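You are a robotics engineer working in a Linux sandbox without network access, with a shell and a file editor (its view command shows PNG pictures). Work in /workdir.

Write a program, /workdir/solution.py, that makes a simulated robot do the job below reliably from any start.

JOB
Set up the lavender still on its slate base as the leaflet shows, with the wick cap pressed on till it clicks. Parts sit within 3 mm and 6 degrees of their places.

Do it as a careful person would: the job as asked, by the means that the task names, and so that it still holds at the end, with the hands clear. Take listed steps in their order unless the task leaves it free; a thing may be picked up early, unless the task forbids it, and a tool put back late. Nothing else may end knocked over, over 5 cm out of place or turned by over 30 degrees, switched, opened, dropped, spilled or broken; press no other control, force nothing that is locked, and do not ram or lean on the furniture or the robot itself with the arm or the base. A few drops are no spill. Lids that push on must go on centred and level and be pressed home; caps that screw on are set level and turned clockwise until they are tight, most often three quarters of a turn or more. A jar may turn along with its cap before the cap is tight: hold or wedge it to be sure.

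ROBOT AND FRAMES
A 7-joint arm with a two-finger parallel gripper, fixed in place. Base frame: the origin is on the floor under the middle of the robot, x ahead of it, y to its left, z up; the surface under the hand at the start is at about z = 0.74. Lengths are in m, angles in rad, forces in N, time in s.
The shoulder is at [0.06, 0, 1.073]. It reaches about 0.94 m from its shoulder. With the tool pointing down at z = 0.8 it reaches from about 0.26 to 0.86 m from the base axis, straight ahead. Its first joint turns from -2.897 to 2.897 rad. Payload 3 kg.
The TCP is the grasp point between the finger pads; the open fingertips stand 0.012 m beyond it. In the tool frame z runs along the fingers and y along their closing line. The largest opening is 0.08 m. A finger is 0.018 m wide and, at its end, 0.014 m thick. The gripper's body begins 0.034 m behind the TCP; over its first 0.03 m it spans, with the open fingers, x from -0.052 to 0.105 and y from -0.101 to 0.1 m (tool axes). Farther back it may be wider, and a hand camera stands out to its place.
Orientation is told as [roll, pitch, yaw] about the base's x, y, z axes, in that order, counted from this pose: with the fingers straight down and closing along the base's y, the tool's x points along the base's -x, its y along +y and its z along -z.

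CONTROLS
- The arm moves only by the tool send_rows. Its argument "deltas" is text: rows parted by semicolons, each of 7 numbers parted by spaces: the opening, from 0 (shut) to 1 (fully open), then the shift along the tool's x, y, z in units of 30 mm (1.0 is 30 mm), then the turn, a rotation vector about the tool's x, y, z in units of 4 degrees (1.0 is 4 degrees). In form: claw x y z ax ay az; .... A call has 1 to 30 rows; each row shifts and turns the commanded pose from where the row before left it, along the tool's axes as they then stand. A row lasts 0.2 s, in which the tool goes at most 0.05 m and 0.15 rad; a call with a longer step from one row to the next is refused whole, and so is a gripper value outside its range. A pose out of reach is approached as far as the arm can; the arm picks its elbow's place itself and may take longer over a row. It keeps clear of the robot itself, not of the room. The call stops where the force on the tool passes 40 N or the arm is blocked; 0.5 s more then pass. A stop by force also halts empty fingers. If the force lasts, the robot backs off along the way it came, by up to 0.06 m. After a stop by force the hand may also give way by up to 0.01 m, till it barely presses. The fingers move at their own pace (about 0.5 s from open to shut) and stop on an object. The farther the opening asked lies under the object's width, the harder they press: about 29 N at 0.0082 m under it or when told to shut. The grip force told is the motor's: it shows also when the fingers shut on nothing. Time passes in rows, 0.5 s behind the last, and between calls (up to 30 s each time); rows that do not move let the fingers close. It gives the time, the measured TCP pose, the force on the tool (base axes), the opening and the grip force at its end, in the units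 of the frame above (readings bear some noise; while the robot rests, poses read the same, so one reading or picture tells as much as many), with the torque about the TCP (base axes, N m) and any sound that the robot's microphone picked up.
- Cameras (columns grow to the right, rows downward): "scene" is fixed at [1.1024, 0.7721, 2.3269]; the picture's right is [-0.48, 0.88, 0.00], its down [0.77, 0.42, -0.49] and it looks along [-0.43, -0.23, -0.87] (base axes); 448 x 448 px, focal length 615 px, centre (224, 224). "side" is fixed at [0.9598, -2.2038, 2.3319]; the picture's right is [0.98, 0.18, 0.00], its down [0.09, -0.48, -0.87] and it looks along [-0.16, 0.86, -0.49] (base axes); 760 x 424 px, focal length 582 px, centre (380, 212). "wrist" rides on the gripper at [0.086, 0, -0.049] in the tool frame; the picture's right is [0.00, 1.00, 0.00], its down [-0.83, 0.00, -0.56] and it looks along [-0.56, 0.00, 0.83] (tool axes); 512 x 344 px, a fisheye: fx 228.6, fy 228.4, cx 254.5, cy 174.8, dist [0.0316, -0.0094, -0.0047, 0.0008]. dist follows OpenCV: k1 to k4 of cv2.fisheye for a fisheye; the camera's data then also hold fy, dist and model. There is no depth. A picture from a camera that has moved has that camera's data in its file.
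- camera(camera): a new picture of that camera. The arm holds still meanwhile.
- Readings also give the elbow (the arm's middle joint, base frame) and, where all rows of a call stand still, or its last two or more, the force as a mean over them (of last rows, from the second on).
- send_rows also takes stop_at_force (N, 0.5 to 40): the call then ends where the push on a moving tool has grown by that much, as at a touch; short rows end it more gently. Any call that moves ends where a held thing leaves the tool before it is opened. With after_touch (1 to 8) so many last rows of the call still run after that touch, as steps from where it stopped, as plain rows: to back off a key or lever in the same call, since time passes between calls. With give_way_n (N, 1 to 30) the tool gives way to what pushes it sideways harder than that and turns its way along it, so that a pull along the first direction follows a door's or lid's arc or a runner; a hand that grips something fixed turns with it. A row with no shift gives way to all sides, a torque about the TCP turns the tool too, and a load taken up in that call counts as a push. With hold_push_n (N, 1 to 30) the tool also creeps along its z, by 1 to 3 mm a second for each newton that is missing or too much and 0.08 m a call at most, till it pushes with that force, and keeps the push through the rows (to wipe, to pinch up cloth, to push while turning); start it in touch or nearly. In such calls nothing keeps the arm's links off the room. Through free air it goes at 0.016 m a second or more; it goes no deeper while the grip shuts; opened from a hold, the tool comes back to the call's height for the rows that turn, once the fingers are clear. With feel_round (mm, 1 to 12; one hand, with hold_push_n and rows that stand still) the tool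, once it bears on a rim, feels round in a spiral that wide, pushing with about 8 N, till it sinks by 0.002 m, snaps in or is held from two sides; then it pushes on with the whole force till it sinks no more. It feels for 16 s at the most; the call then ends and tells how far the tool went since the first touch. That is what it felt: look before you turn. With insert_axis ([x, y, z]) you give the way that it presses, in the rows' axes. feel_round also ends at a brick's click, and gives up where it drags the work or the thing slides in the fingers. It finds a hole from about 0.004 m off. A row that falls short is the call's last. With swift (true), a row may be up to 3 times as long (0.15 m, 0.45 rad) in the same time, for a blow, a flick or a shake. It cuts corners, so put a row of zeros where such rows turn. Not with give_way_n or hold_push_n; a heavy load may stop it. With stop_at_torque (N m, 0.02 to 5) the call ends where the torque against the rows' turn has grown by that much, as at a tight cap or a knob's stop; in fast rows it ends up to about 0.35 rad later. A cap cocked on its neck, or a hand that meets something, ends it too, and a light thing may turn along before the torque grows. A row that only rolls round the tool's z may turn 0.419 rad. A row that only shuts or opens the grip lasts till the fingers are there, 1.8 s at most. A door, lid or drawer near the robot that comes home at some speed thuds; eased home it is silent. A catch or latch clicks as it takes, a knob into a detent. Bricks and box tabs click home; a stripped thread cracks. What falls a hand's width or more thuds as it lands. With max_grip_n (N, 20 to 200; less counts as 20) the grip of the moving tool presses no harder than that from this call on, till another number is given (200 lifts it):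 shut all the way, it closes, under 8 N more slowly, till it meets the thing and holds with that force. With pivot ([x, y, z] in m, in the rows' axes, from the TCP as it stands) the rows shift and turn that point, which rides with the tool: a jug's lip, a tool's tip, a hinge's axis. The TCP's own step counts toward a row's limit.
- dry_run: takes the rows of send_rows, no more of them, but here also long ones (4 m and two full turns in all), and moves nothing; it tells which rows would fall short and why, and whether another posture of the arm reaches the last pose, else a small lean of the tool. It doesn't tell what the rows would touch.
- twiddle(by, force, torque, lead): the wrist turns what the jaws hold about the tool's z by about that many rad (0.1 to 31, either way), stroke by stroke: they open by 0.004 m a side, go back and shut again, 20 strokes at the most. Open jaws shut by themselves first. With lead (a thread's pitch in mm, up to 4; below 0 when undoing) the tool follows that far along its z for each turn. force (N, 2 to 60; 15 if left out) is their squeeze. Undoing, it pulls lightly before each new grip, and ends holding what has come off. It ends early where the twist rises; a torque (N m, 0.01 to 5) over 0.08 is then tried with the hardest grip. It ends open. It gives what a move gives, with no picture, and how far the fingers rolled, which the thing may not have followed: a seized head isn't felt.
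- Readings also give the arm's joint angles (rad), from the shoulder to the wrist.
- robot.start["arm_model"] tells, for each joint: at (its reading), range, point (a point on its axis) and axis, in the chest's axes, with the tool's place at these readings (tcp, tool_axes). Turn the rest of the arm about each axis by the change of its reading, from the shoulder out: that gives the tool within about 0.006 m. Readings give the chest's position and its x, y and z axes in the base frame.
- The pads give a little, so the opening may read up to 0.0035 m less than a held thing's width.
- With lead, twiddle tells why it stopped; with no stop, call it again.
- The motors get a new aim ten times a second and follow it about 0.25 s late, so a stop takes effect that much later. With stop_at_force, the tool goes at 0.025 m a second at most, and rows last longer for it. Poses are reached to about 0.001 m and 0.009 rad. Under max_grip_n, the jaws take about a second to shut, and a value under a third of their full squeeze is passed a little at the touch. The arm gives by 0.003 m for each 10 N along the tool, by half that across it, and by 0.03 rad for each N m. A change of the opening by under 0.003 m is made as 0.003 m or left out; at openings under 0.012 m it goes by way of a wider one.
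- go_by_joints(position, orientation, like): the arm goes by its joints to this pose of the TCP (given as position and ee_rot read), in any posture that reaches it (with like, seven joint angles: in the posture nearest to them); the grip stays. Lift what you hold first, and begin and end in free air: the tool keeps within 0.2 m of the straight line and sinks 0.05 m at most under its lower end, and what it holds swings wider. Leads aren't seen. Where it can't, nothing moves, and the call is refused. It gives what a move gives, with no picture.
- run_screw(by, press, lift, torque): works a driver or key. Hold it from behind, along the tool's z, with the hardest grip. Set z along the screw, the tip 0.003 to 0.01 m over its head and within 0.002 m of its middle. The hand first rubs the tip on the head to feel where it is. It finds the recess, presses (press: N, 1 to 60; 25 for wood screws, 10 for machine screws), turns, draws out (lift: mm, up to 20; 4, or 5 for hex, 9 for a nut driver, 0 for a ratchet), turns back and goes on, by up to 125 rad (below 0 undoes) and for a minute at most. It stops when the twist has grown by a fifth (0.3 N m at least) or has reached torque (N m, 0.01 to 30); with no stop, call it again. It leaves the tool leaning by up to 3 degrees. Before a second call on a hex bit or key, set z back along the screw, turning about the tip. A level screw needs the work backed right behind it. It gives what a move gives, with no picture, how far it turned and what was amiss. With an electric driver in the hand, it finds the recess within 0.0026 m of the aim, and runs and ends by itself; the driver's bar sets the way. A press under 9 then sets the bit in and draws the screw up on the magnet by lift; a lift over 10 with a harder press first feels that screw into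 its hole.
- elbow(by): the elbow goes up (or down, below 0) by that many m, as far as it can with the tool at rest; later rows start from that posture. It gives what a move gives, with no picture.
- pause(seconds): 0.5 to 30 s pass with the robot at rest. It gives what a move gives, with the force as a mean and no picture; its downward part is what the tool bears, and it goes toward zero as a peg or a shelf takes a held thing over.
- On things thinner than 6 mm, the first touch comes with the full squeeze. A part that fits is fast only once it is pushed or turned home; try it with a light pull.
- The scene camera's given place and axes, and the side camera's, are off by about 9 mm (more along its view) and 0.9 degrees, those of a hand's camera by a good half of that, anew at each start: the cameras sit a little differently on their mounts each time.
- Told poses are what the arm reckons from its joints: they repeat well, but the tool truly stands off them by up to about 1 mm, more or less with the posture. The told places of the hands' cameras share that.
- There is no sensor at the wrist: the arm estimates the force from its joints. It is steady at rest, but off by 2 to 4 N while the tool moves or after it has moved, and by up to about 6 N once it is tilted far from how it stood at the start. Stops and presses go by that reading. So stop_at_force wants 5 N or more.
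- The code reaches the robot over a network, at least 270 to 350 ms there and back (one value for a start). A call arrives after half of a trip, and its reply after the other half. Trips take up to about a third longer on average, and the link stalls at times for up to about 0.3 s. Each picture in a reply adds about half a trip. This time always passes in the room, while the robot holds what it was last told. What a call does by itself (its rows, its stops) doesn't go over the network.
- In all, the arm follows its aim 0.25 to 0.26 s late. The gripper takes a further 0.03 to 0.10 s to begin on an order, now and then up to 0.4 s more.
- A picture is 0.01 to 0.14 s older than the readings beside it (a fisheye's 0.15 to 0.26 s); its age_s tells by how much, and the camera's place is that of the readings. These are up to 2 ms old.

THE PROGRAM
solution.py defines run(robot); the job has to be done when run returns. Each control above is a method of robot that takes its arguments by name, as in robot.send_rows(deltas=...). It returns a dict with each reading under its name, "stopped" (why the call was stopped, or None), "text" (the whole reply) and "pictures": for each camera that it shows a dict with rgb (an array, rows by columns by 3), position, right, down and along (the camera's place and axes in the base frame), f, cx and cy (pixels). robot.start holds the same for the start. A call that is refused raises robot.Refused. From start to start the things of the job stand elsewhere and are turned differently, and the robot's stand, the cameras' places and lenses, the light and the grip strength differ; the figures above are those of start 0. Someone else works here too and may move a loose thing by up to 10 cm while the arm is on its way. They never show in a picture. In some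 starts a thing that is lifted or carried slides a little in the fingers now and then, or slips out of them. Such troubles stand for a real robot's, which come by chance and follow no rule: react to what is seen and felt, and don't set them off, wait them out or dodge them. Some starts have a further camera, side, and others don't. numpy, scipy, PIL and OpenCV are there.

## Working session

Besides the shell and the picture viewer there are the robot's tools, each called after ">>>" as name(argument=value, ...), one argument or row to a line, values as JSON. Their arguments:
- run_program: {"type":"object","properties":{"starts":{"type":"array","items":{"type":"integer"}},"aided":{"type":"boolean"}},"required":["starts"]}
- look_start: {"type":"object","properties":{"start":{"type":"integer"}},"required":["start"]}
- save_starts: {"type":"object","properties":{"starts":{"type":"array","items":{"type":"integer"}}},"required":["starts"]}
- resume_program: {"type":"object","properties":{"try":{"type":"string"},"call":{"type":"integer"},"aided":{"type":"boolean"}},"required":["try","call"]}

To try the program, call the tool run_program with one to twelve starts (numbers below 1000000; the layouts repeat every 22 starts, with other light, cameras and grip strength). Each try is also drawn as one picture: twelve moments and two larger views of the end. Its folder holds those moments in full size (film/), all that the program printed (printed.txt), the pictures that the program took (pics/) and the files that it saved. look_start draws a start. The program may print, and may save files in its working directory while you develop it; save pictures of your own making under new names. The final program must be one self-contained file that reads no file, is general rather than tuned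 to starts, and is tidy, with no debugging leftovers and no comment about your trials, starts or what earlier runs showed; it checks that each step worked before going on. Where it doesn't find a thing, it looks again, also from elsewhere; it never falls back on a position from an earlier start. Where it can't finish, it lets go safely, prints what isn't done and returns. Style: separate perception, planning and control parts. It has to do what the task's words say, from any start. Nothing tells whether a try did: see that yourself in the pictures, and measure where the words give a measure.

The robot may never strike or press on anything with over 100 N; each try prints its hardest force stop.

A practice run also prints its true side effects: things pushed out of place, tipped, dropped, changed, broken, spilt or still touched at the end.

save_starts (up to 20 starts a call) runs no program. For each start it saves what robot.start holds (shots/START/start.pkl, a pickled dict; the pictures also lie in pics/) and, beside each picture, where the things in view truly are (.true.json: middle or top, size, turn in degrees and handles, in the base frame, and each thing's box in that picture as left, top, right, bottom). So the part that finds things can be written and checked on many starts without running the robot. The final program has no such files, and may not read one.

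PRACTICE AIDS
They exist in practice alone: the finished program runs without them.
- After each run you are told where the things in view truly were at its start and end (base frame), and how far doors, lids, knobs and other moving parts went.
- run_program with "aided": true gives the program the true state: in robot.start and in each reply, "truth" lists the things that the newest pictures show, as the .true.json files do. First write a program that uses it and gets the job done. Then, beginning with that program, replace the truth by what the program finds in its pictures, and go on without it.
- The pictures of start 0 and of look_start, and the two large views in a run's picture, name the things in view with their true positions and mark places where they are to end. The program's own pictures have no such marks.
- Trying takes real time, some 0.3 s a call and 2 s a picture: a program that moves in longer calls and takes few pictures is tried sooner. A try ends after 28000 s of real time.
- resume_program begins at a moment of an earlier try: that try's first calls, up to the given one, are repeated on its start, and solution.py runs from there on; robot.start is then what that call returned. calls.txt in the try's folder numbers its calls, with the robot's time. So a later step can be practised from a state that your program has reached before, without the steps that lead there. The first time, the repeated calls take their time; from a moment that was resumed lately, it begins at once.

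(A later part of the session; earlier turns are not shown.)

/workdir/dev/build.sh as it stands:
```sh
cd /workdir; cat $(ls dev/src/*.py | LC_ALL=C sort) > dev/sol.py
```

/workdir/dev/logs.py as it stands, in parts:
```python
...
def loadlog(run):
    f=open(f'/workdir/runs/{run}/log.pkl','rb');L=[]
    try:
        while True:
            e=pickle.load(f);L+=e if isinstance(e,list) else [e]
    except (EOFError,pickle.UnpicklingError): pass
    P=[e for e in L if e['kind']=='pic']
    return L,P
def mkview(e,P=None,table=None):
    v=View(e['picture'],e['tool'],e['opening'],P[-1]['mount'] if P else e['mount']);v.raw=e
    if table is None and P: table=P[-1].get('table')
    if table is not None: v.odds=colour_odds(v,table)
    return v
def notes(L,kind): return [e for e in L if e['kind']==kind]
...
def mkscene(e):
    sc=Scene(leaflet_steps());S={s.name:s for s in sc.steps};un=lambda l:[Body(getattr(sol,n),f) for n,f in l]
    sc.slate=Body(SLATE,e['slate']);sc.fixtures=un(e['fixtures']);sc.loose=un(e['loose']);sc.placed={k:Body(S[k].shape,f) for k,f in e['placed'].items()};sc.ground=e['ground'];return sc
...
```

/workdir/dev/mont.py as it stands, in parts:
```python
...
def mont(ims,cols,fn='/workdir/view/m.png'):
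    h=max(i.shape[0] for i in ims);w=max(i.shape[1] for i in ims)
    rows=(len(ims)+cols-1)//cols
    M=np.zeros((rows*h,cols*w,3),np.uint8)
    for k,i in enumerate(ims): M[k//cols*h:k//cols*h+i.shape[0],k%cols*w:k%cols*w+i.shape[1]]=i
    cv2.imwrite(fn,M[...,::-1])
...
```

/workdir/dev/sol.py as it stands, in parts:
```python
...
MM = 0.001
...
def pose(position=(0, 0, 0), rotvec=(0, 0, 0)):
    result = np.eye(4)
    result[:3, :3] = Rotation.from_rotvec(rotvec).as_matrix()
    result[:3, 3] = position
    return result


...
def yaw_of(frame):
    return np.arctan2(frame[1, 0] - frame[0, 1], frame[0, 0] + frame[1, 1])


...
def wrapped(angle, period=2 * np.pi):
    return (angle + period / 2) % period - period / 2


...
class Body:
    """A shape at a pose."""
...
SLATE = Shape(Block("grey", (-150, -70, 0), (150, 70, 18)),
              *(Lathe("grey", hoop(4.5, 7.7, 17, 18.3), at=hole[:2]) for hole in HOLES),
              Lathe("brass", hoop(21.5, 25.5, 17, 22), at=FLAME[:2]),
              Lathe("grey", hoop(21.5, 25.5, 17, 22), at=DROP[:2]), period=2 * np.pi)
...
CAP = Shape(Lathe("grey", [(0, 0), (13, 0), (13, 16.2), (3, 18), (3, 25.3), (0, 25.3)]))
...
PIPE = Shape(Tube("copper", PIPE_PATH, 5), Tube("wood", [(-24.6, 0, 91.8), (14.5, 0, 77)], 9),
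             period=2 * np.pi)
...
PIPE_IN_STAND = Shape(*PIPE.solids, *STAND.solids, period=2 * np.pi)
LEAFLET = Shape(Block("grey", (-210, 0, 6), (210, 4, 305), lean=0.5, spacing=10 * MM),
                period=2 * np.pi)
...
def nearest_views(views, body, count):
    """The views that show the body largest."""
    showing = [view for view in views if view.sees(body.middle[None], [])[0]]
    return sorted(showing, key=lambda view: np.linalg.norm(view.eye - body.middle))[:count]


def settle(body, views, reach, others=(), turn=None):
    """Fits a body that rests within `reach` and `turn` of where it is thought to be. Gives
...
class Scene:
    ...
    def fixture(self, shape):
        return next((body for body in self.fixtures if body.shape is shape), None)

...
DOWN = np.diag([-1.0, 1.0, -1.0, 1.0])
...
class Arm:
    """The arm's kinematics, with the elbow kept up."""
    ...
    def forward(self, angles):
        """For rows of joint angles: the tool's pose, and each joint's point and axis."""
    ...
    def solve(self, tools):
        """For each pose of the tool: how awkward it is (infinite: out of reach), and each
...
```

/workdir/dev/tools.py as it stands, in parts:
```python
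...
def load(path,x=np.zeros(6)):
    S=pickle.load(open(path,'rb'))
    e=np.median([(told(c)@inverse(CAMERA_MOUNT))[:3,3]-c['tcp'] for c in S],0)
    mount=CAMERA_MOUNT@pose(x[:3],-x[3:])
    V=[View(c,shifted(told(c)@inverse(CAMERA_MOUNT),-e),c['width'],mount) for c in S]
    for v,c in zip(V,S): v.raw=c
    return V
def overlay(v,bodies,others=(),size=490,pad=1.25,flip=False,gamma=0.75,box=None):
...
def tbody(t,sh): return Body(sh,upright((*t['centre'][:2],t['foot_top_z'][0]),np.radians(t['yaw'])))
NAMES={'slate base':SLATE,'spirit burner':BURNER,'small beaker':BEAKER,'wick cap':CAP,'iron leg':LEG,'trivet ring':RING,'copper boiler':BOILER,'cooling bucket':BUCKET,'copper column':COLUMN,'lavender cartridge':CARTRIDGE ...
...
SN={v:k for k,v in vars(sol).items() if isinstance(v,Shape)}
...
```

```bash
cd /workdir/dev/src; cat f1_job.py; cat ../logs.py ../tools.py ../mont.py
```

```text
# ======================================================================================
# The job
# ======================================================================================

class Scout:
    """Carries the camera about to find things."""

    SURVEY_HEIGHT = 1.05
    # Azimuth (degrees) and distance from the shoulder.
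    SURVEY_STOPS = [(0, 0.40), (24, 0.40), (48, 0.40), (72, 0.40), (96, 0.40),
                    (92, 0.62), (70, 0.62), (48, 0.62), (26, 0.62), (4, 0.62)]
    SURVEY_STRETCH = (0.4, 0.4), 0.6
    # Over a spot: drawn in by, twist, pitch.
    CALIBRATION_STOPS = [(0.03, -1.4, 0), (0, 0, 0.35), (0.05, 0, -0.15),
                         (0, 1.5, 0), (0, 3.0, 0), (0, 3.0, -0.3)]
    ROUND_STOPS = [(0, -1.4, 0), (0.02, 0, 0), (0, 1.5, 0), (0, 3.0, 0)]

    def __init__(self, station):
        self.station, self.scene, self.surveys = station, station.scene, 0

    def views_from(self, tools):
        station, views = self.station, []
        station.hand.set_fingers(Hand.SPAN)
        for tool in tools:
            path = station.planner().route(station.hand.tool, tool, Hand.SPAN)
            if path is not None:
                station.hand.travel(path)
                views.append(station.camera.look())
        return views

    def survey(self):
        """Views of the whole table, from other places each time."""
        aside, twist = [(0, 0), (10, 0.7), (-8, -0.7)][self.surveys % 3]
        self.surveys += 1
        return self.views_from(
            self.station.arm.tool_at(np.radians(azimuth + aside), distance, self.SURVEY_HEIGHT, twist)
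            for azimuth, distance in self.SURVEY_STOPS)

    def look_round(self, spot, stops=ROUND_STOPS):
        """Close views of a spot from all sides."""
        arm, scene = self.station.arm, self.scene
        azimuth, distance = arm.polar(pose(spot) @ DOWN)[:2]
        tops = [body.cloud()[:, 2].max() for body in scene.near(pose(spot))
                if body.shape is not LEAFLET]
        height = max(scene.level + 0.16, max(tops, default=0) + 0.045)
        distance = np.clip(distance, 0.3, 0.66)
        return self.views_from(arm.tool_at(azimuth, distance - drawn_in, height, twist, 0, pitch)
                               for drawn_in, twist, pitch in stops)

    def explore(self):
        """Finds the slate, calibrates the camera on it and finds the parts."""
        camera, scene = self.station.camera, self.scene
        for _ in range(4):
            scene.slate, scene.fixtures = None, []
            views = self.survey()
            camera.learn_colours(views)
            if self.find_base(views) and self.calibrate(views):
                break
        else:
            raise Trouble("the slate wasn't found")
        if not scene.take_stock(views, *self.SURVEY_STRETCH):
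            self.search()

    def find_base(self, views):
        scene = self.scene
        volume = ColourVolume(views, *self.SURVEY_STRETCH, scene.level)
        scene.slate = find_slate(volume, views)
        if scene.slate:
            scene.fixtures += filter(None, [find_leaflet(volume, views, [scene.slate])])
        return scene.slate

    def calibrate(self, earlier_views):
        views = self.look_round(self.scene.slate.middle, self.CALIBRATION_STOPS)
        slate = self.scene.slate
        for _ in range(3):
            mount, slate, spread = calibrate(views, slate)
            dev_note("cal", spread=spread, mount=mount, slate=slate.frame)  # DEV
            self.station.camera.remount(mount if spread < 2 else CAMERA_MOUNT, views + earlier_views)
        self.scene.slate = slate
        return spread < 0.35

    def search(self, spot=None):
        """Looks round the spot and then, while something is missing, all over the table."""
        views = [] if spot is None else self.look_round(spot)
        if views and self.scene.take_stock(views, spot, 0.22):
            return
        for _ in range(3):
            if self.scene.take_stock(views + self.survey(), *self.SURVEY_STRETCH):
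                return
        names = ", ".join(step.name for step in self.scene.missing())
        raise Trouble(f"not to be found: {names or 'slate'}")


class Fitter:
    """Takes parts and sets them down."""

    def __init__(self, station):
        self.station, self.hand, self.scene = station, station.hand, station.scene
        self.look = station.camera.look

    # ---- Taking a part -------------------------------------------------------------------

    def line_up(self, plan):
        """Brings the hand over the part of the transfer that `plan` gives and finds the part
        there exactly. Where it turns out to be turned, plans again."""
        scene, turn = self.scene, np.pi
        for _ in range(5):
            transfer = plan()
            expected, grip = transfer.body, transfer.grip
            self.hand.set_fingers(grip.opening)
            self.station.go(grip.backed_off(transfer.tool(expected)))
            if not (expected.stands and expected.shape in (RING, COIL)):
                turn = 0.12
            body, quality = settle(expected, [self.look()], 6 * MM,
                                   scene.near(expected.frame, expected), turn)
            dev_note("look", body=body, was=expected, quality=quality, grip=grip.tool, cost=transfer.cost)  # DEV
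            if quality < 0.3:
                raise Trouble("a part isn't where it was", expected.middle)
            scene.loose[scene.loose.index(expected)] = transfer.body = body
            if angle_between(expected.frame, body.frame) < 0.1:
                return transfer
            turn = 0.12
        raise Trouble("a part can't be made out", expected.middle)

    def take(self, transfer):
        """Gives the load: the part in the tool's frame."""
        hand, body, grip = self.hand, transfer.body, transfer.grip
        goal = transfer.tool(body)
        hand.follow(straight(hand.tool, grip.backed_off(goal, 40 * MM), 10 * MM))
        if not (hand.approach(goal, np.array([22, 8, 0]) * MM, goal[:3, :3] @ grip.way)
                and hand.grasp(grip.width)):
            hand.set_fingers(grip.opening)
            hand.withdraw(way=goal[:3, :3] @ grip.way)
            raise Trouble("the fingers didn't get hold of a part", body.middle)
        view = self.look()
        self.scene.loose.remove(body)
        held = inverse(view.tool) @ body.frame @ transfer.turn
        dev_note("shut", held=held, shown=refine(body, [view], IN_SEAT)[1])  # DEV
        centred = (inverse(grip.tool) - held)[1, 3]
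        hand.withdraw()
        return Body(body.shape, shifted(held, (0, centred, 0)))

    # ---- Setting it down -----------------------------------------------------------------

    def carry(self, load, target, depth):
        """Brings the load over the target. Gives it as it is then seen, with that view."""
        self.station.go(raised(target @ inverse(load.frame), depth + 30 * MM), load)
        view = self.look()
        return fit_load(load, view), view

    def lower(self, load, target, depth):
        """Lowers the load on the target. Tells whether it touched something."""
        hand, goal = self.hand, target @ inverse(load.frame)
        return (not hand.approach(goal, depth + np.array([16, 8, 2.5]) * MM)
                or hand.sink((hand.tool - goal)[2, 3] + 8 * MM))

    def slate_in(self, view, *in_front):
        scene = self.scene
        slate, shown = refine(scene.slate, [view], ON_TABLE, [*in_front, *scene.built()])
        dev_note("slate", slate=slate, was=scene.slate, shown=shown)  # DEV
        if shown < 0.45:
            raise Trouble("the slate isn't where it was", scene.slate.middle)
        if gap(slate.frame, scene.slate.frame) > 1.5 * MM:
            scene.slate = slate
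        return slate

    def insert(self, step, load, target, feel):
        """Tells whether the load went home."""
        hand = self.hand
        if step.drop:
            goal = raised(target @ inverse(load.frame), step.drop)
            return hand.approach(goal, np.array([24, 16, 11, 5, 0]) * MM)

        def proud():
            return (hand.tool @ load.frame - target)[2, 3]

        touched = self.lower(load, target, step.depth)
        dev_note("sunk", touched=touched, proud=proud() * 1000, miss=(hand.tool @ load.frame - target)[:3, 3])  # DEV
        if proud() > 1.8 * MM:
            load = fit_load(load, self.look())
        if proud() > 1.8 * MM:
            hand.press(10)
            dev_note("pushed", proud=proud() * 1000)  # DEV
        if proud() > 1.8 * MM and feel:
            hand.press(10, rows=5, feel_round=3)
            dev_note("felt", proud=proud() * 1000, text=hand.reading["text"])  # DEV
        return touched and proud() <= 1.8 * MM

    def install(self, step, transfer, load):
        scene = self.scene
        turn = inverse(raised(scene.slate.frame @ step.place, step.drop)) @ transfer.target
        place = scene.seat(step) @ turn
        for attempt in range(3):
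            load, view = self.carry(load, scene.slate.frame @ place, step.depth)
            slate = self.slate_in(view, Body(load.shape, view.tool @ load.frame))
            if self.insert(step, load, slate.frame @ place, feel=attempt > 0):
                break
            self.hand.withdraw(step.depth + 30 * MM)
        else:
            raise Trouble(f"the {step.name} won't go in", slate.middle)
        self.hand.let_go(transfer.grip)
        scene.placed[step.name] = Body(step.shape, place)

    def set_aside(self, load, grip, target):
        """Sets the load down anywhere but in its place; it has to be found again."""
        depth = 15 * MM
        load, _ = self.carry(load, target, depth)
        self.lower(load, target, depth)
        self.hand.let_go(grip)

    # ---- Finishing and checking a step ---------------------------------------------------

    def measure(self, step):
        """The placed part, as a view from where the hand is shows it."""
        scene, view = self.scene, self.look()
        slate, others = self.slate_in(view), scene.built(step.name)
        part = Body(step.shape, slate.frame @ scene.placed[step.name].frame)
        part, _ = search(part, [view], shifts_within(3 * MM if step.drop else MM, 0.5 * MM), others)
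        part, shown = refine(part, [view], IN_SEAT, others)
        dev_note("measure", off=inverse(slate.frame @ step.place) @ part.frame, shown=shown, misfit=misfit(part.frame, slate.frame @ step.place, step.shape))  # DEV
        if shown < 0.35:
            raise Trouble(f"the {step.name} isn't seen in its place", part.middle)
        scene.placed[step.name] = Body(step.shape, inverse(slate.frame) @ part.frame)
        return misfit(part.frame, slate.frame @ step.place, step.shape)

    def stance_over(self, step, height, opening):
        """Brings the hand over a placed part. Gives the pose at which the lowest edge of
        the fingertips is at this height on the part's axis."""
        part = Body(step.shape, self.scene.slate.frame @ self.scene.placed[step.name].frame)
        grips = [Grip(tool, opening - 14 * MM, upward(tool))
                 for pitch in np.radians(range(-32, 33, 8))
                 for tool in [pose(height * UP) @ tip(pitch) @ DOWN
                              @ pose((9 * MM * np.sign(pitch), 0, -12 * MM))]]
        transfer = self.station.planner(step.name).transfer(part, grips, part.frame @ part.shape.turns())
        if transfer is None:
            raise Trouble(f"the {step.name} can't be reached")
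        self.hand.set_fingers(opening)
        self.station.go(raised(transfer.tool(part), 30 * MM))
        return transfer.tool(part)

    def touch(self, goal):
        hand = self.hand
        if hand.approach(goal, np.array([16, 8, 3]) * MM) and hand.sink(8 * MM):
            return
        hand.withdraw()
        raise Trouble("the fingertips didn't meet the part where it should be")

    def press_home(self, step):
        """Presses on the cap, to both sides of its wick, till it clicks."""
        hand = self.hand
        self.touch(self.stance_over(step, 18 * MM, 12.5 * MM))
        for force in (12, 18, 22, 26, 30):
            if hand.heard("snap", "click"):
                break
            hand.press(force)
        clicked = hand.heard("snap", "click")
        dev_note("pressed", clicked=clicked, force=force)  # DEV
        hand.withdraw()
        if not clicked:
            raise Trouble(f"the {step.name} didn't click")

    def centre(self, step):
        """Slides a part that was let fall to the middle of its place with a light touch."""
        scene = self.scene
        goal = self.stance_over(step, step.shape.high[2], 0)
        self.touch(goal)
        off = (scene.placed[step.name].frame - step.place)[:3, 3] * [1, 1, 0]
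        self.hand.press(4, -scene.slate.frame[:3, :3] @ off)
        self.hand.withdraw()
        self.hand.set_fingers(Hand.SPAN)

    def finish(self, step):
        """Checks that the part sits well, and does what is left to do for it."""
        off = self.measure(step)
        for _ in range(4):
            if step.drop and off > 0.6:
                self.centre(step)
                off = self.measure(step)
        if off > 0.75:
            raise Trouble(f"the {step.name} sits badly", apply(self.scene.slate.frame, step.place[:3, 3]))
        if step.shape is CAP:
            self.press_home(step)


class Job:
    """Takes the leaflet's steps in their order and deals with what goes wrong."""

    ROUNDS = 60

    def __init__(self, robot):
        self.station = Station(robot)
        self.scout, self.fitter = Scout(self.station), Fitter(self.station)
        self.hand, self.scene, self.finished = self.station.hand, self.station.scene, set()

    def undone(self):
        self.finished &= set(self.scene.placed)
        return [step for step in self.scene.steps if step.name not in self.finished]

    def grips(self, body):
        usual = next(step.grips for step in self.scene.steps if step.shape is body.shape)
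        return usual if tilt_of(body.frame) < 0.3 else usual + side_grips(body.shape)

    def direct(self, step, body, *without):
        """The transfer of this body to the step's place."""
        target = raised(self.scene.slate.frame @ step.place, step.drop)
        return self.station.planner(body, *without).transfer(
            body, self.grips(body), target @ step.shape.turns())

    def aside(self, body):
        """The transfer of this body to a free spot, as near to upright as can be."""
        planner = self.station.planner(body)
        spots = planner.free_spots(self.scene.ground, body.shape.extent + 15 * MM)
        return planner.transfer(body, self.grips(body), *parking_frames(body, spots)) if spots else None

    def plan(self, step):
        """The next transfer for the step: a fallen part comes first."""
        bodies = [body for body in self.scene.loose if body.shape is step.shape]
        bodies = [body for body in bodies if not body.stands][:1] or bodies
        transfers = list(filter(None, (self.direct(step, body) for body in bodies)))
        if transfers:
            return min(transfers, key=lambda transfer: transfer.cost)
        if not bodies:
            raise Trouble(f"the {step.name} is missing")
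        neighbours = sorted((body for body in self.scene.loose if body not in bodies),
                            key=lambda body: level_gap(body.frame, bodies[0].frame))
        for body in [bodies[0], *neighbours[:3]]:
            transfer = self.aside(body)
            if transfer:
                transfer.aside = True
                return transfer
        raise Trouble(f"there is no way to take the {step.name}")

    def advance(self, step):
        fitter = self.fitter
        if step.name in self.scene.placed:
            fitter.finish(step)
            self.finished.add(step.name)
            return
        transfer = fitter.line_up(lambda: self.plan(step))
        load = fitter.take(transfer)
        try:
            if transfer.aside:
                fitter.set_aside(load, transfer.grip, transfer.target)
                self.scout.search(transfer.target[:3, 3])
            else:
                fitter.install(step, transfer, load)
        except Trouble:
            if self.hand.held_width:
                fitter.set_aside(load, transfer.grip, transfer.body.frame @ transfer.turn)
                self.scene.loose.append(transfer.body)
            raise

    def run(self):
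        self.scout.explore()
        for _ in range(self.ROUNDS):
            if not self.undone():
                self.scout.search(self.scene.slate.middle)
            if not self.undone():
                return
            step = self.undone()[0]
            DEV["step"] = step.name  # DEV
            try:
                self.advance(step)
            except Trouble as trouble:
                print(f"At the {step.name}: {trouble}.")
                dev_note("trouble", what=str(trouble), tool=self.hand.tool)  # DEV
                dev_scene(self.scene, "before")  # DEV
                spot = self.hand.tool[:3, 3] if trouble.spot is None else trouble.spot
                self.hand.withdraw(40 * MM)
                self.scout.search(spot)

    def leave(self):
        """Sets down whatever is still held, and takes the hand away."""
        hand = self.hand
        if hand.held_width:
            hand.sink(hand.tool[2, 3] - self.scene.level)
            hand.set_fingers(hand.width + 14 * MM)
        hand.withdraw()


def run(robot):
    DEV["on"] = True  # DEV
    job = Job(robot)
    for part in (job.run, job.leave):
        try:
            part()
        except (Trouble, robot.Refused) as trouble:
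            print(f"Stopped: {trouble}.")
    undone = [step.name for step in job.undone()]
    print(f"Not done: {', '.join(undone)}." if undone else "The still is set up.")
from tools import *
import glob
TN={'burner':'spirit burner','beaker':'small beaker','wick cap':'wick cap','flame ring':'trivet ring','drop ring':'trivet ring','boiler':'copper boiler','bucket':'cooling bucket','column':'copper column','coil':'cooling coil','cartridge':'lavender cartridge','head':'onion head','pipe':'swan neck pipe',**{f'leg {i}':'iron leg' for i in range(1,7)}}
def loadlog(run):
    f=open(f'/workdir/runs/{run}/log.pkl','rb');L=[]
    try:
        while True:
            e=pickle.load(f);L+=e if isinstance(e,list) else [e]
    except (EOFError,pickle.UnpicklingError): pass
    P=[e for e in L if e['kind']=='pic']
    return L,P
def mkview(e,P=None,table=None):
    v=View(e['picture'],e['tool'],e['opening'],P[-1]['mount'] if P else e['mount']);v.raw=e
    if table is None and P: table=P[-1].get('table')
    if table is not None: v.odds=colour_odds(v,table)
    return v
def notes(L,kind): return [e for e in L if e['kind']==kind]
def pic(P,tag,n=-1): return [e for e in P if e['tag']==tag][n]

def pics(P,tag,step=None): return [e for e in P if e['tag']==tag and step in (None,e.get('step'))]
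def mkscene(e):
    sc=Scene(leaflet_steps());S={s.name:s for s in sc.steps};un=lambda l:[Body(getattr(sol,n),f) for n,f in l]
    sc.slate=Body(SLATE,e['slate']);sc.fixtures=un(e['fixtures']);sc.loose=un(e['loose']);sc.placed={k:Body(S[k].shape,f) for k,f in e['placed'].items()};sc.ground=e['ground'];return sc
def nudged(b,c): return b.moved(c).frame
import sys,pickle,time;sys.path.insert(0,'/workdir/dev')
from sol import *
from mont import mont,lab
np.set_printoptions(precision=2,suppress=True,linewidth=170)
def told(c):
    T=np.eye(4);T[:3,:3]=Rotation.from_matrix(np.array([c['right'],c['down'],c['along']]).T).as_matrix();T[:3,3]=c['position'];return T
def load(path,x=np.zeros(6)):
    S=pickle.load(open(path,'rb'))
    e=np.median([(told(c)@inverse(CAMERA_MOUNT))[:3,3]-c['tcp'] for c in S],0)
    mount=CAMERA_MOUNT@pose(x[:3],-x[3:])
    V=[View(c,shifted(told(c)@inverse(CAMERA_MOUNT),-e),c['width'],mount) for c in S]
    for v,c in zip(V,S): v.raw=c
    return V
def overlay(v,bodies,others=(),size=490,pad=1.25,flip=False,gamma=0.75,box=None):
    px=np.concatenate([v.project(b.cloud()) for b in bodies])
    c=(px.min(0)+px.max(0))/2;h=min((px.max(0)-px.min(0)).max()/2*pad+3,260)
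    if box is not None: c,h=np.array(box[:2]),box[2]
    k=size/(2*h)
    M=np.array([[k,0,size/2-k*c[0]],[0,k,size/2-k*c[1]]])
    im=cv2.warpAffine(np.clip(v.rgb,0,255),M,(size,size),flags=cv2.INTER_CUBIC)
    im=(255*(np.clip(im,0,255)/255)**gamma).astype(np.uint8)
    for b in bodies:
        o=Outline(v,b,[*others,*[q for q in bodies if q is not b]])
        for p,ou in zip(o.pixels@M[:,:2].T+M[:,2],o.outer):
            cv2.circle(im,tuple(np.rint(p*8).astype(int)),8,(0,255,0) if ou else (0,200,255),-1,cv2.LINE_AA,3)
    return im[::-1,::-1].copy() if flip else im
def fitprofile(shape,obs,iters=5,view_sd=0.5,corner_sd=1.0,reach=(4,3,2,2,1.5),verbose=True):
    """obs: list of (frame, [views], leeway6, others). Fits the corners of all lathes."""
    L=[s for s in shape.solids if isinstance(s,Lathe)];other=[s for s in shape.solids if not isinstance(s,Lathe)]
    C0=[l.corners.copy() for l in L];C=[c.copy() for c in C0];off=np.cumsum([0]+[len(c) for c in C]);nc=off[-1]
    obs=[list(o) for o in obs];shifts={}
    for it in range(iters):
        sh=Shape(*[Lathe(l.colour,c/MM,at=l.origin[:2]/MM) for l,c in zip(L,C)],*other,period=shape.period)
        rows=[];nv=sum(len(o[1]) for o in obs);N=2*nc+6*len(obs)+3*nv;iv=0
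        for io,(fr,vs,lee,oth) in enumerate(obs):
            for v in vs:
                sft=shifts.setdefault(iv,np.zeros(3));b=Body(sh,shifted(fr,sft));o=Outline(v,b,oth)
                if len(o.points):
                    m,cl=o.measure(b.frame,reach[min(it,len(reach)-1)]);R=np.einsum('pi,pik->pk',o.normals,pixel_rates(o,b))
                    J=np.zeros((len(m),N));best=np.full(len(m),0.0004)
                    for il,(l,c) in enumerate(zip(L,C)):
                        q=o.points-l.origin;rz=np.c_[np.hypot(q[:,0],q[:,1]),q[:,2]];er=unit(q*[1,1,0])@b.frame[:3,:3].T
                        Jr=(R[:,:3]*er).sum(1);Jz=R[:,:3]@b.frame[:3,2]
                        for k in range(len(c)):
                            k2=(k+1)%len(c);d=c[k2]-c[k];t=np.clip((rz-c[k])@d/(d@d+1e-12),0,1);dist=np.linalg.norm(rz-c[k]-t[:,None]*d,axis=1)
                            s=dist<best;best[s]=dist[s];J[s,:2*nc]=0
                            for kk,w in((k,1-t),(k2,t)):
                                J[s,2*(off[il]+kk)]+=(w*Jr)[s]*corner_sd*MM;J[s,2*(off[il]+kk)+1]+=(w*Jz)[s]*corner_sd*MM
                    J[:,2*nc+6*io:2*nc+6*io+6]=R*lee;J[:,2*nc+6*len(obs)+3*iv:][:,:3]=R[:,:3]*view_sd*MM
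                    rows.append((J,m,cl*o.weights))
                iv+=1
        J,m,w0=map(np.concatenate,zip(*rows));x=np.zeros(N);prior=np.zeros(N)
        prior[:2*nc]=(np.concatenate(C)-np.concatenate(C0)).ravel()/MM/corner_sd;prior[-3*nv:]=np.concatenate([shifts[i] for i in range(nv)])/MM/view_sd
        for _ in range(8):
            w=w0/(1+((m-J@x)/(0.35*reach[min(it,len(reach)-1)]))**2)**2/2
            H=(J.T*w)@J+np.eye(N);x=np.linalg.solve(H,(J.T*w)@m-prior)
        for il in range(len(C)):
            d=x[2*off[il]:2*off[il+1]].reshape(-1,2)*corner_sd*MM;d[C[il][:,0]==0]=0;C[il]=C[il]+d
        for io,o in enumerate(obs): o[0]=nudged(Body(sh,o[0]),x[2*nc+6*io:][:6]*o[2])
        for i in range(nv): shifts[i]=shifts[i]+x[2*nc+6*len(obs)+3*i:][:3]*view_sd*MM
    sd=np.sqrt(np.diag(np.linalg.inv(H)))[:2*nc].reshape(-1,2)*corner_sd
    if verbose:
        for il,c in enumerate(C): print('  ',L[il].colour,' '.join(f'({r/MM:.1f}{"?" if s[0]>0.6*corner_sd else ""},{z/MM:.1f}{"?" if s[1]>0.6*corner_sd else ""})' for (r,z),s in zip(c,sd[off[il]:])))
    return Shape(*[Lathe(l.colour,c/MM,at=l.origin[:2]/MM) for l,c in zip(L,C)],*other,period=shape.period),obs,shifts
def fitparams(make,p0,sd,obs,reaches=(6,4,3,2,2,1.5,1.5),verbose=True):
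    """make(p)->Shape. obs: list of (frame, views, leeway, others)."""
    p0=np.array(p0,float);sd=np.ones(len(p0))*sd;p=p0.copy();obs=[list(o) for o in obs];n=len(p)
    for reach in reaches:
        sh=make(p);sp=[make(p+0.4*np.minimum(sd[k],1)*np.eye(n)[k]) for k in range(n)];rows=[];N=n+6*len(obs)
        for io,(fr,vs,lee,oth) in enumerate(obs):
            b=Body(sh,fr)
            for v in vs:
                o=Outline(v,b,oth)
                if not len(o.points): continue
                m,cl=o.measure(fr,reach);J=np.zeros((len(m),N));J[:,n+6*io:n+6*io+6]=np.einsum('pi,pik->pk',o.normals,pixel_rates(o,b))*lee
                eye=apply(inverse(fr),v.eye)
                def disp(s):
                    P,A=s.edges(eye);d,i=cKDTree(np.c_[P,0.002*A]).query(np.c_[o.points,0.002*o.across])
                    return ((v.project(apply(fr,P[i]))-o.pixels)*o.normals).sum(1)
                for k in range(n): J[:,k]=np.clip(disp(sp[k]),-2,2)/(0.4*min(sd[k],1))*sd[k]
                rows.append((J,m,cl*o.weights))
        J,m,w0=map(np.concatenate,zip(*rows));x=np.zeros(N);prior=np.zeros(N);prior[:n]=(p-p0)/sd
        for _ in range(8):
            w=w0/(1+((m-J@x)/(0.4*reach))**2)**2/2;H=(J.T*w)@J+np.eye(N);x=np.linalg.solve(H,(J.T*w)@m-prior)
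        p=p+x[:n]*sd
        for io,o in enumerate(obs): o[0]=nudged(Body(sh,o[0]),x[n+6*io:][:6]*o[2])
    if verbose: print('  p',p.round(2),'sd',(np.sqrt(np.diag(np.linalg.inv(H)))[:n]*sd).round(1))
    return make(p),obs,p
def searchyaw(sh,pos,vs,yaws,G,others=()):
    return max((search(Body(sh,upright(pos,y)),vs,G,others) for y in yaws),key=lambda r:r[1])
def truths(V):
    T={}
    for v in V:
        for t in v.raw.get('truth') or []: T[(t['name'],tuple(np.round(t['centre'],2)))]=t
    return list(T.values())
def tbody(t,sh): return Body(sh,upright((*t['centre'][:2],t['foot_top_z'][0]),np.radians(t['yaw'])))
NAMES={'slate base':SLATE,'spirit burner':BURNER,'small beaker':BEAKER,'wick cap':CAP,'iron leg':LEG,'trivet ring':RING,'copper boiler':BOILER,'cooling bucket':BUCKET,'copper column':COLUMN,'lavender cartridge':CARTRIDGE,'onion head':HEAD}
def load7(k):
    V=load(f'/workdir/runs/007_start{k}/shots.pkl');m,sl=pickle.load(open('/workdir/dev/mounts007.pkl','rb'))[k]
    for v in V: v.camera=v.tool@m
    return V,Body(SLATE,sl)
import sol
SN={v:k for k,v in vars(sol).items() if isinstance(v,Shape)}
NAMES.update({'cooling coil':COIL,'swan neck pipe':PIPE_IN_STAND})

def nudged(b,c): return b.moved(c).frame
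import sys,pickle,cv2,numpy as np
def mont(ims,cols,fn='/workdir/view/m.png'):
    h=max(i.shape[0] for i in ims);w=max(i.shape[1] for i in ims)
    rows=(len(ims)+cols-1)//cols
    M=np.zeros((rows*h,cols*w,3),np.uint8)
    for k,i in enumerate(ims): M[k//cols*h:k//cols*h+i.shape[0],k%cols*w:k%cols*w+i.shape[1]]=i
    cv2.imwrite(fn,M[...,::-1])
def lab(im,t):
    im=np.ascontiguousarray(im).copy();cv2.putText(im,str(t),(5,18),0,0.55,(255,255,0),1,cv2.LINE_AA);return im
if __name__=='__main__':
    S=pickle.load(open(sys.argv[1],'rb'));a,b=int(sys.argv[2]),int(sys.argv[3])
    mont([lab(c['rgb'],f"{i} {c['tag']}") for i,c in list(enumerate(S))[a:b]],3,'view/m.png')
```

View /workdir/start0/pics/000_scene.png

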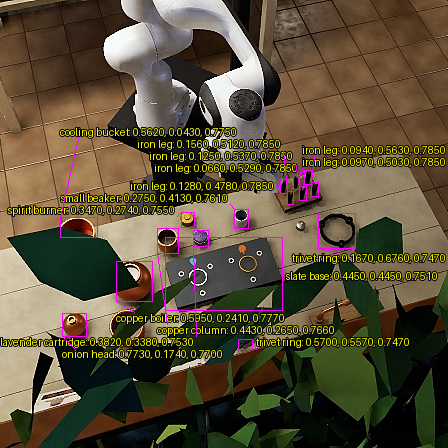

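```bash
cd /workdir/dev; cat h6.py; cat x2.py; cat i6.py; cat i7.py; cat j3.py; ls ../runs/013_start16; grep -v "^   " ../runs/013_start16/log.txt | cut -c1-250
```

```text
from logs import *
sol.DEV['print']=False
class R:
    def __init__(s,start): s.start=start
import glob
st=pickle.load(open(sorted(glob.glob('/workdir/shots/0/start.pkl'))[0],'rb'))
for run in sys.argv[1:]:
    sc=mkscene(pickle.load(open(f'/tmp/sc_{run}.pkl','rb')))
    job=Job(R(st));job.station.scene=job.scene=job.fitter.scene=job.scout.scene=sc
    print(run)
    for step in sc.steps:
        t0=time.time();tr=job.plan(step)
        tool=tr.tool(tr.body);lean=lambda t:np.degrees(np.arccos(-t[2,2]))
        st_=tr.target@tr.grip.tool
        print(f'{step.name:11s} cost {tr.cost:.2f} aside {tr.aside} lean take {lean(tool):.0f} set {lean(st_):.0f} twist {job.station.arm.polar(tool)[3]:.2f} {job.station.arm.polar(st_)[3]:.2f} t {time.time()-t0:.1f}', np.round(tr.grip.tool[:3,3]*1000,1))
        sc.loose.remove(tr.body);sc.placed[step.name]=Body(step.shape,inverse(sc.slate.frame)@raised(tr.target,-step.drop))

def run(robot):
    DEV["on"] = True
    job = Job(robot)
    job.scout.explore()
    print([(_names()[b.shape], round(float(b.quality), 2)) for b in job.scene.loose if getattr(b, "quality", 1) < 0.55])
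from i5 import *
REAL={('3','burner'),('3','wick cap'),('3','leg 4'),('3','pipe'),('3','head'),('10','flame ring'),('10','head'),('3','coil'),('10','wick cap')}
def hyps(load,v,down):
    line=np.arange(1.5,16,0.5)[:,None]*MM*down
    plane=grid(np.arange(-9,9.1,.7),[0],np.arange(-4,12.1,.7)).reshape(-1,3)*MM
    G=[load,search(load,[v],line)[0]]+[search(Body(load.shape,tip(p)@load.frame),[v],plane)[0] for p in np.radians([0,-4,4,-8,8])]
    out=[]
    for g in G:
        b,s=refine(g,[v],[2*MM,1*MM,2*MM,.02,.03,.04],reaches=(3,3,2,2,1.5,1.5))
        out.append((b.frame,s,search(b,[v],np.zeros((1,3)))[1]))
    return out
if __name__=='__main__':
  rng=np.random.default_rng(int(sys.argv[1]));R=[]
  for d in D[int(sys.argv[1])::2]:
    sh=S[d['step']].shape;v=lv(d,'carry');down=-upward(d['carry']['tool']);real=(d['run'][9:],d['step']) in REAL
    for kind in ['none']+([] if real else ['g','g','any','any','pitch']):
        T=np.eye(4)
        if kind!='none':
            a=0 if kind=='g' else rng.uniform(-1.3,1.3);m=rng.uniform(2,7)*MM*(kind!='pitch' or rng.uniform())
            s=apply(tip(a),down)*m
            T=pose(s)@tip(rng.normal()*(0.01 if kind!='pitch' else 0.09))
            if sh is RING:
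                c=d['held'][:3,3];T=shifted(T,(-s[0],0,0))@turned(np.eye(4),(0,0,s[0]/c[1]),c)
        assumed=inverse(T)@d['held']
        R.append(dict(run=d['run'][9:],step=d['step'],shape=SN[sh],kind='real' if real else kind,true=d['held'],assumed=assumed,down=down,h=hyps(Body(sh,assumed),v,down)))
  pickle.dump(R,open(f'/tmp/hy{sys.argv[1]}.pkl','wb'))
from logs import *
R=pickle.load(open('/tmp/hy0.pkl','rb'))+pickle.load(open('/tmp/hy1.pkl','rb'))
def err(r,f):
    sh=getattr(sol,r['shape']);feet={'RING':LUGS*MM,'PIPE':np.array([[72.5,0,0],[-72.5,0,70]])*MM}.get(r['shape'],np.zeros((1,3)))
    d=apply(f,feet)-apply(r['true'],feet);return np.linalg.norm(d-np.outer(d@r['down'],r['down']),axis=1).max()*1000,abs(d@r['down']).max()*1000
def choose(r,w,c0,cg,cx,cp):
    best=None
    for k,(f,s,a) in enumerate(r['h']):
        d=f@inverse(r['assumed']);t=d[:3,3]*1000;g=t@r['down'];x=abs(np.cross(t,r['down'])[1]);p=abs(np.degrees(rotvec_of(d)[1]))
        sc=w*s+(1-w)*a-c0*(k>0)-cg*max(-g,0)-cx*x-cp*p-0.002*abs(g)
        if best is None or sc>best[0]: best=sc,f,k
    return best[1],best[2]
if __name__=='__main__':
  for par in [(w,c0,0.02,cx,cp) for w in (0,.5,1) for c0 in (0.03,0.08) for cx,cp in ((0.005,0.005),(0.01,0.01),(0.02,0.015))]:
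    o=[]
    for kind in ('none','g','any','pitch'):
        E=np.array([err(r,choose(r,*par)[0]) for r in R if r['kind']==kind]);o.append(f"{kind} {(E[:,0]>1.5).mean():.2f}/{(E[:,1]>2).mean():.2f}")
    print(par,*o)
  for kind in ('none','g','any','pitch'): print(kind,np.mean([min(err(r,h[0])[0] for h in r['h'])>1.5 for r in R if r['kind']==kind]))
from logs import *
st=pickle.load(open('/workdir/shots/0/start.pkl','rb'));arm=Arm(st)
L,P=loadlog('012_start6');sc=mkscene([e for e in notes(L,'before')][1]);pipe=sc.loose[0];step=sc.steps[-1]
pl=Planner(arm,sc.level,sc.bodies(pipe));G=step.grips
takes=np.array([pipe.frame@g.tool for g in G]);sets=np.array([sc.slate.frame@step.place@g.tool for g in G])
lean=np.degrees(np.arccos(np.clip(-takes[:,2,2],-1,1)))
aw,J=arm.solve(takes);aw2,_=arm.solve(np.array([g.backed_off(t) for g,t in zip(G,takes)]));aw3,_=arm.solve(sets)
n=0
for i in np.argsort(lean):
    if np.isfinite(aw[i]):
        n+=1
        if n>30: break
        print(f'{lean[i]:.0f} at {G[i].tool[0,3]*1000:.0f} aw {aw[i]:.2f} {aw2[i]:.2f} {aw3[i]:.2f} armclear {pl.arm_clearance(takes[i],J[i])*1000:.0f} palm {pl.clearance(apply(takes[i],PALM.cloud))*1000:.0f} twist {arm.polar(takes[i])[3]:.2f} {arm.polar(sets[i])[3]:.2f} wrist',J[i][5,:3].round(3),J[i][5,3:].round(2))
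# real postures at far reach
for run in ['012_start0','012_start3','012_start10','012_start11','011_start5']:
    L,P=loadlog(run);R=[e['reading'] for e in L if e['kind']=='call']
    R=sorted(R,key=lambda r:r['joint angles'][3])[:1]
    for r in R: print(run,r['position'],r['ee_rot'],r['joint angles'])
calls.txt
film
film.png
log.pkl
log.txt
pics
printed.txt
solution.py
cal [None] spread=2.19 mount=[83.8, 4.7, -63.2]/[-26.2, -26.6, 87.7] slate=[500.1, 523.8, 753.0]/[-0.0, -0.0, -134.8]
cal [None] spread=6.03 mount=[76.2, 3.9, -52.6]/[-25.9, -26.0, 87.7] slate=[497.4, 526.4, 751.6]/[-0.0, -0.0, -134.9]
cal [None] spread=6.84 mount=[82.1, 7.8, -50.3]/[-26.3, -27.6, 86.6] slate=[496.3, 524.8, 746.7]/[-0.0, -0.0, -134.0]
cal [None] spread=0.13 mount=[84.3, 3.1, -49.4]/[-26.8, -26.5, 87.6] slate=[534.1, 558.2, 740.6]/[0.0, 0.0, 45.4]
cal [None] spread=0.123 mount=[84.1, 3.0, -49.5]/[-26.8, -26.4, 87.6] slate=[534.1, 558.2, 740.7]/[0.0, 0.0, 45.3]
cal [None] spread=0.127 mount=[84.1, 3.0, -49.5]/[-26.8, -26.4, 87.6] slate=[534.1, 558.3, 740.7]/[0.0, 0.0, 45.4]
scene placed 0 missing [] 
```

```bash
cd /workdir/dev; sh build.sh; cat > k1.py <<'E'
from logs import *
for run in sorted(glob.glob('/workdir/runs/013_*')):
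    run=run.split('/')[-1];L,P=loadlog(run);sc=mkscene(notes(L,'scene')[-1])
    T={}
    for e in P:
        for t in e['truth'] or []: T[(t['name'],tuple(np.round(t['centre'],2)))]=t
    out=[]
    for b in [sc.slate]+sc.loose:
        nm=[k for k,v in NAMES.items() if v is b.shape or (b.shape is PIPE and v is PIPE_IN_STAND)][0]
        c=[t for t in T.values() if t['name']==nm]
        if not c: out.append(f'{SN[b.shape]}:?');continue
        t=min(c,key=lambda t:np.linalg.norm(np.array(t['centre'][:2])-b.middle[:2]))
        d=np.linalg.norm(np.array(t['centre'][:2])-b.middle[:2])*1000
        dy=np.degrees(wrapped(np.radians(t['yaw'])-yaw_of(b.frame),b.shape.period)) if b.shape.period else 0
        if d>2.5 or abs(dy)>3: out.append(f'{SN[b.shape]}:{d:.1f}/{dy:.0f}')
    print(run,len(P),[ (np.round(t['centre'],3).tolist(),t['yaw']) for t in T.values() if t['name']=='slate base'],out,'leaflet' if sc.fixture(LEAFLET) else 'NO LEAFLET')
    pickle.dump(notes(L,'scene')[-1],open(f'/tmp/sc_{run}.pkl','wb'))
E
python k1.py
```

```text
013_start13 16 [([0.516, 0.375, 0.751], -45.0)] ['RING:4.6/0', 'PIPE:?', 'CAP:?', 'COIL:?'] leaflet
013_start14 16 [([0.437, 0.458, 0.751], -49.0)] ['RING:3.1/-0', 'RING:3.0/-0', 'CAP:580.5/0'] leaflet
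013_start15 16 [([0.521, 0.59, 0.751], -118.0)] ['RING:3.9/1', 'RING:4.4/1', 'PIPE:?', 'CAP:?', 'COIL:?'] leaflet
013_start16 32 [([0.534, 0.558, 0.751], 45.0)] ['RING:4.4/0', 'RING:2.5/0', 'COIL:2.9/-49'] leaflet
013_start17 16 [([0.562, 0.523, 0.751], 59.0)] ['RING:4.1/0', 'RING:3.7/-0', 'BOILER:6.1/0'] leaflet
013_start18 16 [([0.496, 0.582, 0.751], -119.0)] ['RING:4.0/1', 'RING:2.6/0', 'PIPE:?', 'CAP:?', 'COIL:?'] leaflet
013_start19 16 [([0.538, 0.595, 0.751], 47.0)] ['RING:3.4/-0', 'RING:4.4/-0', 'PIPE:?', 'CAP:?', 'COIL:1.4/-35'] leaflet
013_start2 16 [([0.498, 0.524, 0.751], 135.0)] ['RING:4.7/0', 'RING:3.5/-0', 'CAP:?', 'COIL:0.7/8'] leaflet
013_start7 16 [([0.432, 0.409, 0.751], -48.0)] ['RING:2.6/0', 'RING:3.4/0', 'PIPE:?', 'CAP:?', 'COIL:?'] leaflet
013_start8 16 [([0.444, 0.536, 0.751], 68.0)] ['RING:4.0/-0', 'RING:3.0/1', 'PIPE:?', 'CAP:?', 'COIL:?'] leaflet
013_start9 16 [([0.436, 0.577, 0.751], -43.0)] ['RING:2.7/-0', 'RING:3.9/0', 'PIPE:?', 'CAP:?', 'COIL:?'] leaflet
```

```bash
cd /workdir/dev; cat > k2.py <<'E'
from logs import *
L,P=loadlog('013_start14');sc=mkscene(notes(L,'scene')[-1]);V=[mkview(e,P) for e in P]
cap=[b for b in sc.loose if b.shape is CAP][0];print(cap.frame[:3,3])
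T=[t for e in P for t in e['truth'] or [] if t['name']=='wick cap'];print(T[0])
tc=tbody(T[0],CAP)
ims=[overlay(v,[cap],size=300,pad=3) for v in nearest_views(V[:10],cap,3)]+[overlay(v,[tc],size=300,pad=3) for v in nearest_views(V[:10],tc,3)]
print(settle(tc,nearest_views(V[:10],tc,3),8*MM)[1],settle(cap,nearest_views(V[:10],cap,3),8*MM)[1])
L,P=loadlog('013_start16');V=[mkview(e,P) for e in P]
sl=Body(SLATE,notes(L,'cal')[-1]['slate'])
ims+=[overlay(v,[sl],size=300,pad=1.3) for v in [V[2],V[7],V[11]]]
mont(ims,3)
print([[t['centre'] for t in e['truth'] or [] if t['name']=='slate base'] for e in P][:18])
E
python k2.py
```

```text
[0.3  0.11 0.74]
{'name': 'wick cap', 'centre': [0.542, 0.637, 0.752], 'size': [0.026, 0.026, 0.025], 'yaw': 180.0, 'tilt': 0, 'foot_top_z': [0.74, 0.765]}
0.356134055031652 0.0
[[[0.534, 0.558, 0.751]], [[0.534, 0.558, 0.751]], [[0.534, 0.558, 0.751]], [[0.534, 0.558, 0.751]], [[0.534, 0.558, 0.751]], [[0.534, 0.558, 0.751]], [[0.534, 0.558, 0.751]], [[0.534, 0.558, 0.751]], [[0.534, 0.558, 0.751]], [[0.534, 0.558, 0.751]], [[0.534, 0.558, 0.751]], [[0.534, 0.558, 0.751]], [[0.534, 0.558, 0.751]], [[0.534, 0.558, 0.751]], [[0.534, 0.558, 0.751]], [[0.534, 0.558, 0.751]], [[0.534, 0.558, 0.751]], [[0.534, 0.558, 0.751]]]
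```

View /workdir/view/m.png

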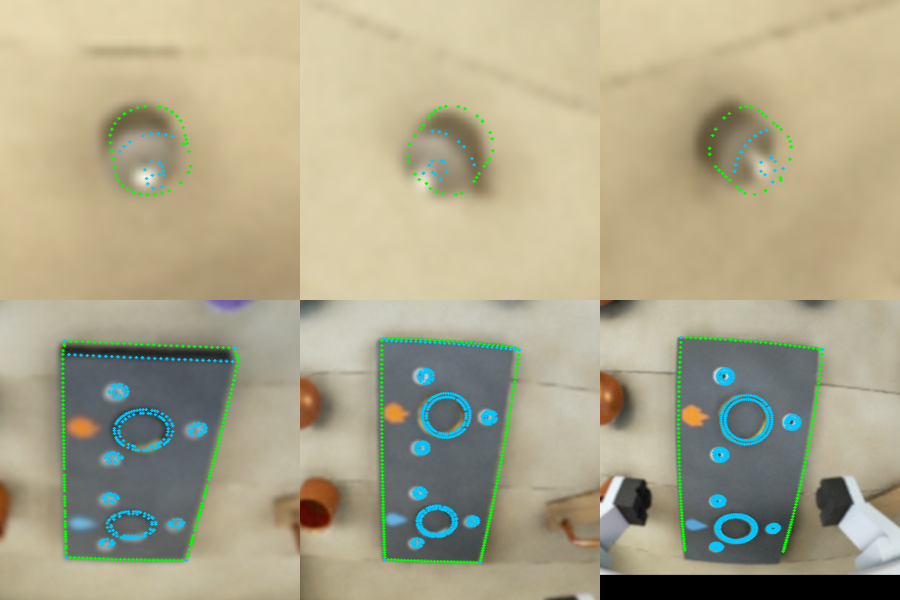

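```bash
cd /workdir/dev; cat > k3.py <<'E'
from logs import *
st=pickle.load(open('/workdir/shots/0/start.pkl','rb'));arm=Arm(st)
print(st['arm_model'])
for run in ['012_start0','012_start3','012_start5','012_start6','012_start10','012_start11']:
    L,P=loadlog(run);R=[e['reading'] for e in L if e['kind']=='call']
    J=np.array([r['joint angles'] for r in R]);print(run,J.min(0),J.max(0))
    pickle.dump(notes(L,'scene')[0],open(f'/tmp/sc_{run}.pkl','wb'))
    tools=[pose(r['position'],Rotation.from_euler('xyz',r['ee_rot']).as_rotvec())@DOWN for r in R]
    aw,JJ=arm.solve(tools);_,pts,ax=arm.forward(J)
    d=np.linalg.norm(JJ[:,5,:3]-pts[:,5],axis=1)*1000;e=np.linalg.norm(JJ[:,3,:3]-pts[:,3],axis=1)*1000
    print('  wrist diff',np.percentile(d,[50,90,100]),'elbow',np.percentile(e,[50,90,100]))
E
python k3.py; ls /tmp/sc_*; cat h5.py
```

```text
{'at': [0.97843, -0.0754, 0.00646, 2.13262, 0.00035, 1.08455, 0.98454], 'range': [[-2.86234, 2.86234], [-1.72788, 1.72788], [-2.86234, 2.86234], [0.10472, 3.03687], [-2.86234, 2.86234], [-0.57596, 3.12414], [-3.64774, 2.07694]], 'point': [[0.06, 0.0, 0.0], [0.06, 0.0, 0.0], [0.0467, -0.0197, 0.3151], [0.0922, 0.0488, 0.3213], [0.3013, 0.3638, 0.2147], [0.3013, 0.3638, 0.2147], [0.35, 0.437, 0.1077]], 'axis': [[0.0, 0.0, 1.0], [-0.8296, 0.5583, 0.0], [-0.042, -0.0624, 0.9972], [-0.8332, 0.553, -0.0005], [0.489, 0.7364, -0.4675], [-0.8331, 0.5531, -0.0002], [0.0, -0.0003, -1.0]], 'slides': [False, False, False, False, False, False, False], 'tcp': [0.35, 0.437, 0.0077], 'tool_axes': [[-1.0, -0.0002, 0.0], [-0.0002, 1.0, -0.0003], [0.0, -0.0003, -1.0]]}
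012_start0 [-0.24 -0.48 -0.49  0.78 -0.66  0.23 -2.92] [1.48 1.29 1.18 2.64 0.41 1.22 1.48]
  wrist diff [ 5.1  18.17 37.07] elbow [ 14.06  46.84 101.27]
012_start3 [ 0.44 -0.54 -0.69  0.85 -0.36  0.26 -3.04] [1.93 1.3  0.18 2.58 0.61 1.23 1.34]
  wrist diff [ 8.45 24.69 32.39] elbow [ 29.14  74.49 105.64]
012_start5 [ 0.47 -0.48 -1.06  0.8  -0.53  0.25 -3.15] [1.81 1.36 0.43 2.73 0.86 1.38 1.4 ]
  wrist diff [28.79 31.36 42.37] elbow [101.39 107.63 167.71]
012_start6 [-0.   -0.55 -0.4   1.03 -1.39 -0.03 -2.68] [1.42 1.22 0.91 2.68 1.46 1.41 1.48]
  wrist diff [11.82 28.31 41.69] elbow [ 42.02  84.63 136.84]
012_start10 [-0.34 -0.48 -0.49  0.7  -0.81  0.34 -2.87] [1.42 1.3  0.72 2.57 0.2  1.38 1.42]
  wrist diff [ 6.53 20.02 34.01] elbow [20.32 54.83 99.86]
012_start11 [-0.44 -0.72 -0.33  0.78 -0.92  0.25 -2.76] [1.4  1.3  0.92 2.57 0.61 1.4  1.45]
  wrist diff [10.9  26.55 53.22] elbow [ 32.31  89.18 187.83]
/tmp/sc_010_start12.pkl
/tmp/sc_010_start3.pkl
/tmp/sc_010_start5.pkl
/tmp/sc_012_start0.pkl
/tmp/sc_012_start10.pkl
/tmp/sc_012_start11.pkl
/tmp/sc_012_start3.pkl
/tmp/sc_012_start5.pkl
/tmp/sc_012_start6.pkl
/tmp/sc_013_start13.pkl
/tmp/sc_013_start14.pkl
/tmp/sc_013_start15.pkl
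/tmp/sc_013_start16.pkl
/tmp/sc_013_start17.pkl
/tmp/sc_013_start18.pkl
/tmp/sc_013_start19.pkl
/tmp/sc_013_start2.pkl
/tmp/sc_013_start7.pkl
/tmp/sc_013_start8.pkl
/tmp/sc_013_start9.pkl
from logs import *
import resource
sol.DEV['print']=True
for run in sys.argv[1:]:
    L,P=loadlog(run);V=[mkview(e,P) for e in P[:10]];C=[mkview(e,P) for e in P[10:16]];t0=time.time()
    tt=table_tint(V)
    for v in V+C: v.odds=colour_odds(v,tt)
    vol=ColourVolume(V,(0.4,0.4),0.6,0.74);sc=Scene(leaflet_steps());sc.slate=find_slate(vol,V);del vol
    print(run,sol._fmt(sc.slate),time.time()-t0)
    for _ in range(3):
        m,sc.slate,sp=calibrate(C,sc.slate)
        for v in V+C: v.camera=v.tool@m
    print(sp,sc.take_stock(V,(0.4,0.4),0.6),[(SN[b.shape],round(float(b.quality),2)) for b in sc.loose if hasattr(b,'quality')][-4:],[SN[b.shape] for b in sc.fixtures],[np.degrees(yaw_of(b.frame)).round() for b in sc.loose if b.shape is RING],time.time()-t0,resource.getrusage(0).ru_maxrss//1024)
    pack=lambda bodies:[(SN[b.shape],b.frame) for b in bodies]
    pickle.dump(dict(slate=sc.slate.frame,fixtures=pack(sc.fixtures),loose=pack(sc.loose),placed={},ground=sc.ground),open(f'/tmp/sc_{run}.pkl','wb'))
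    del L,P
```

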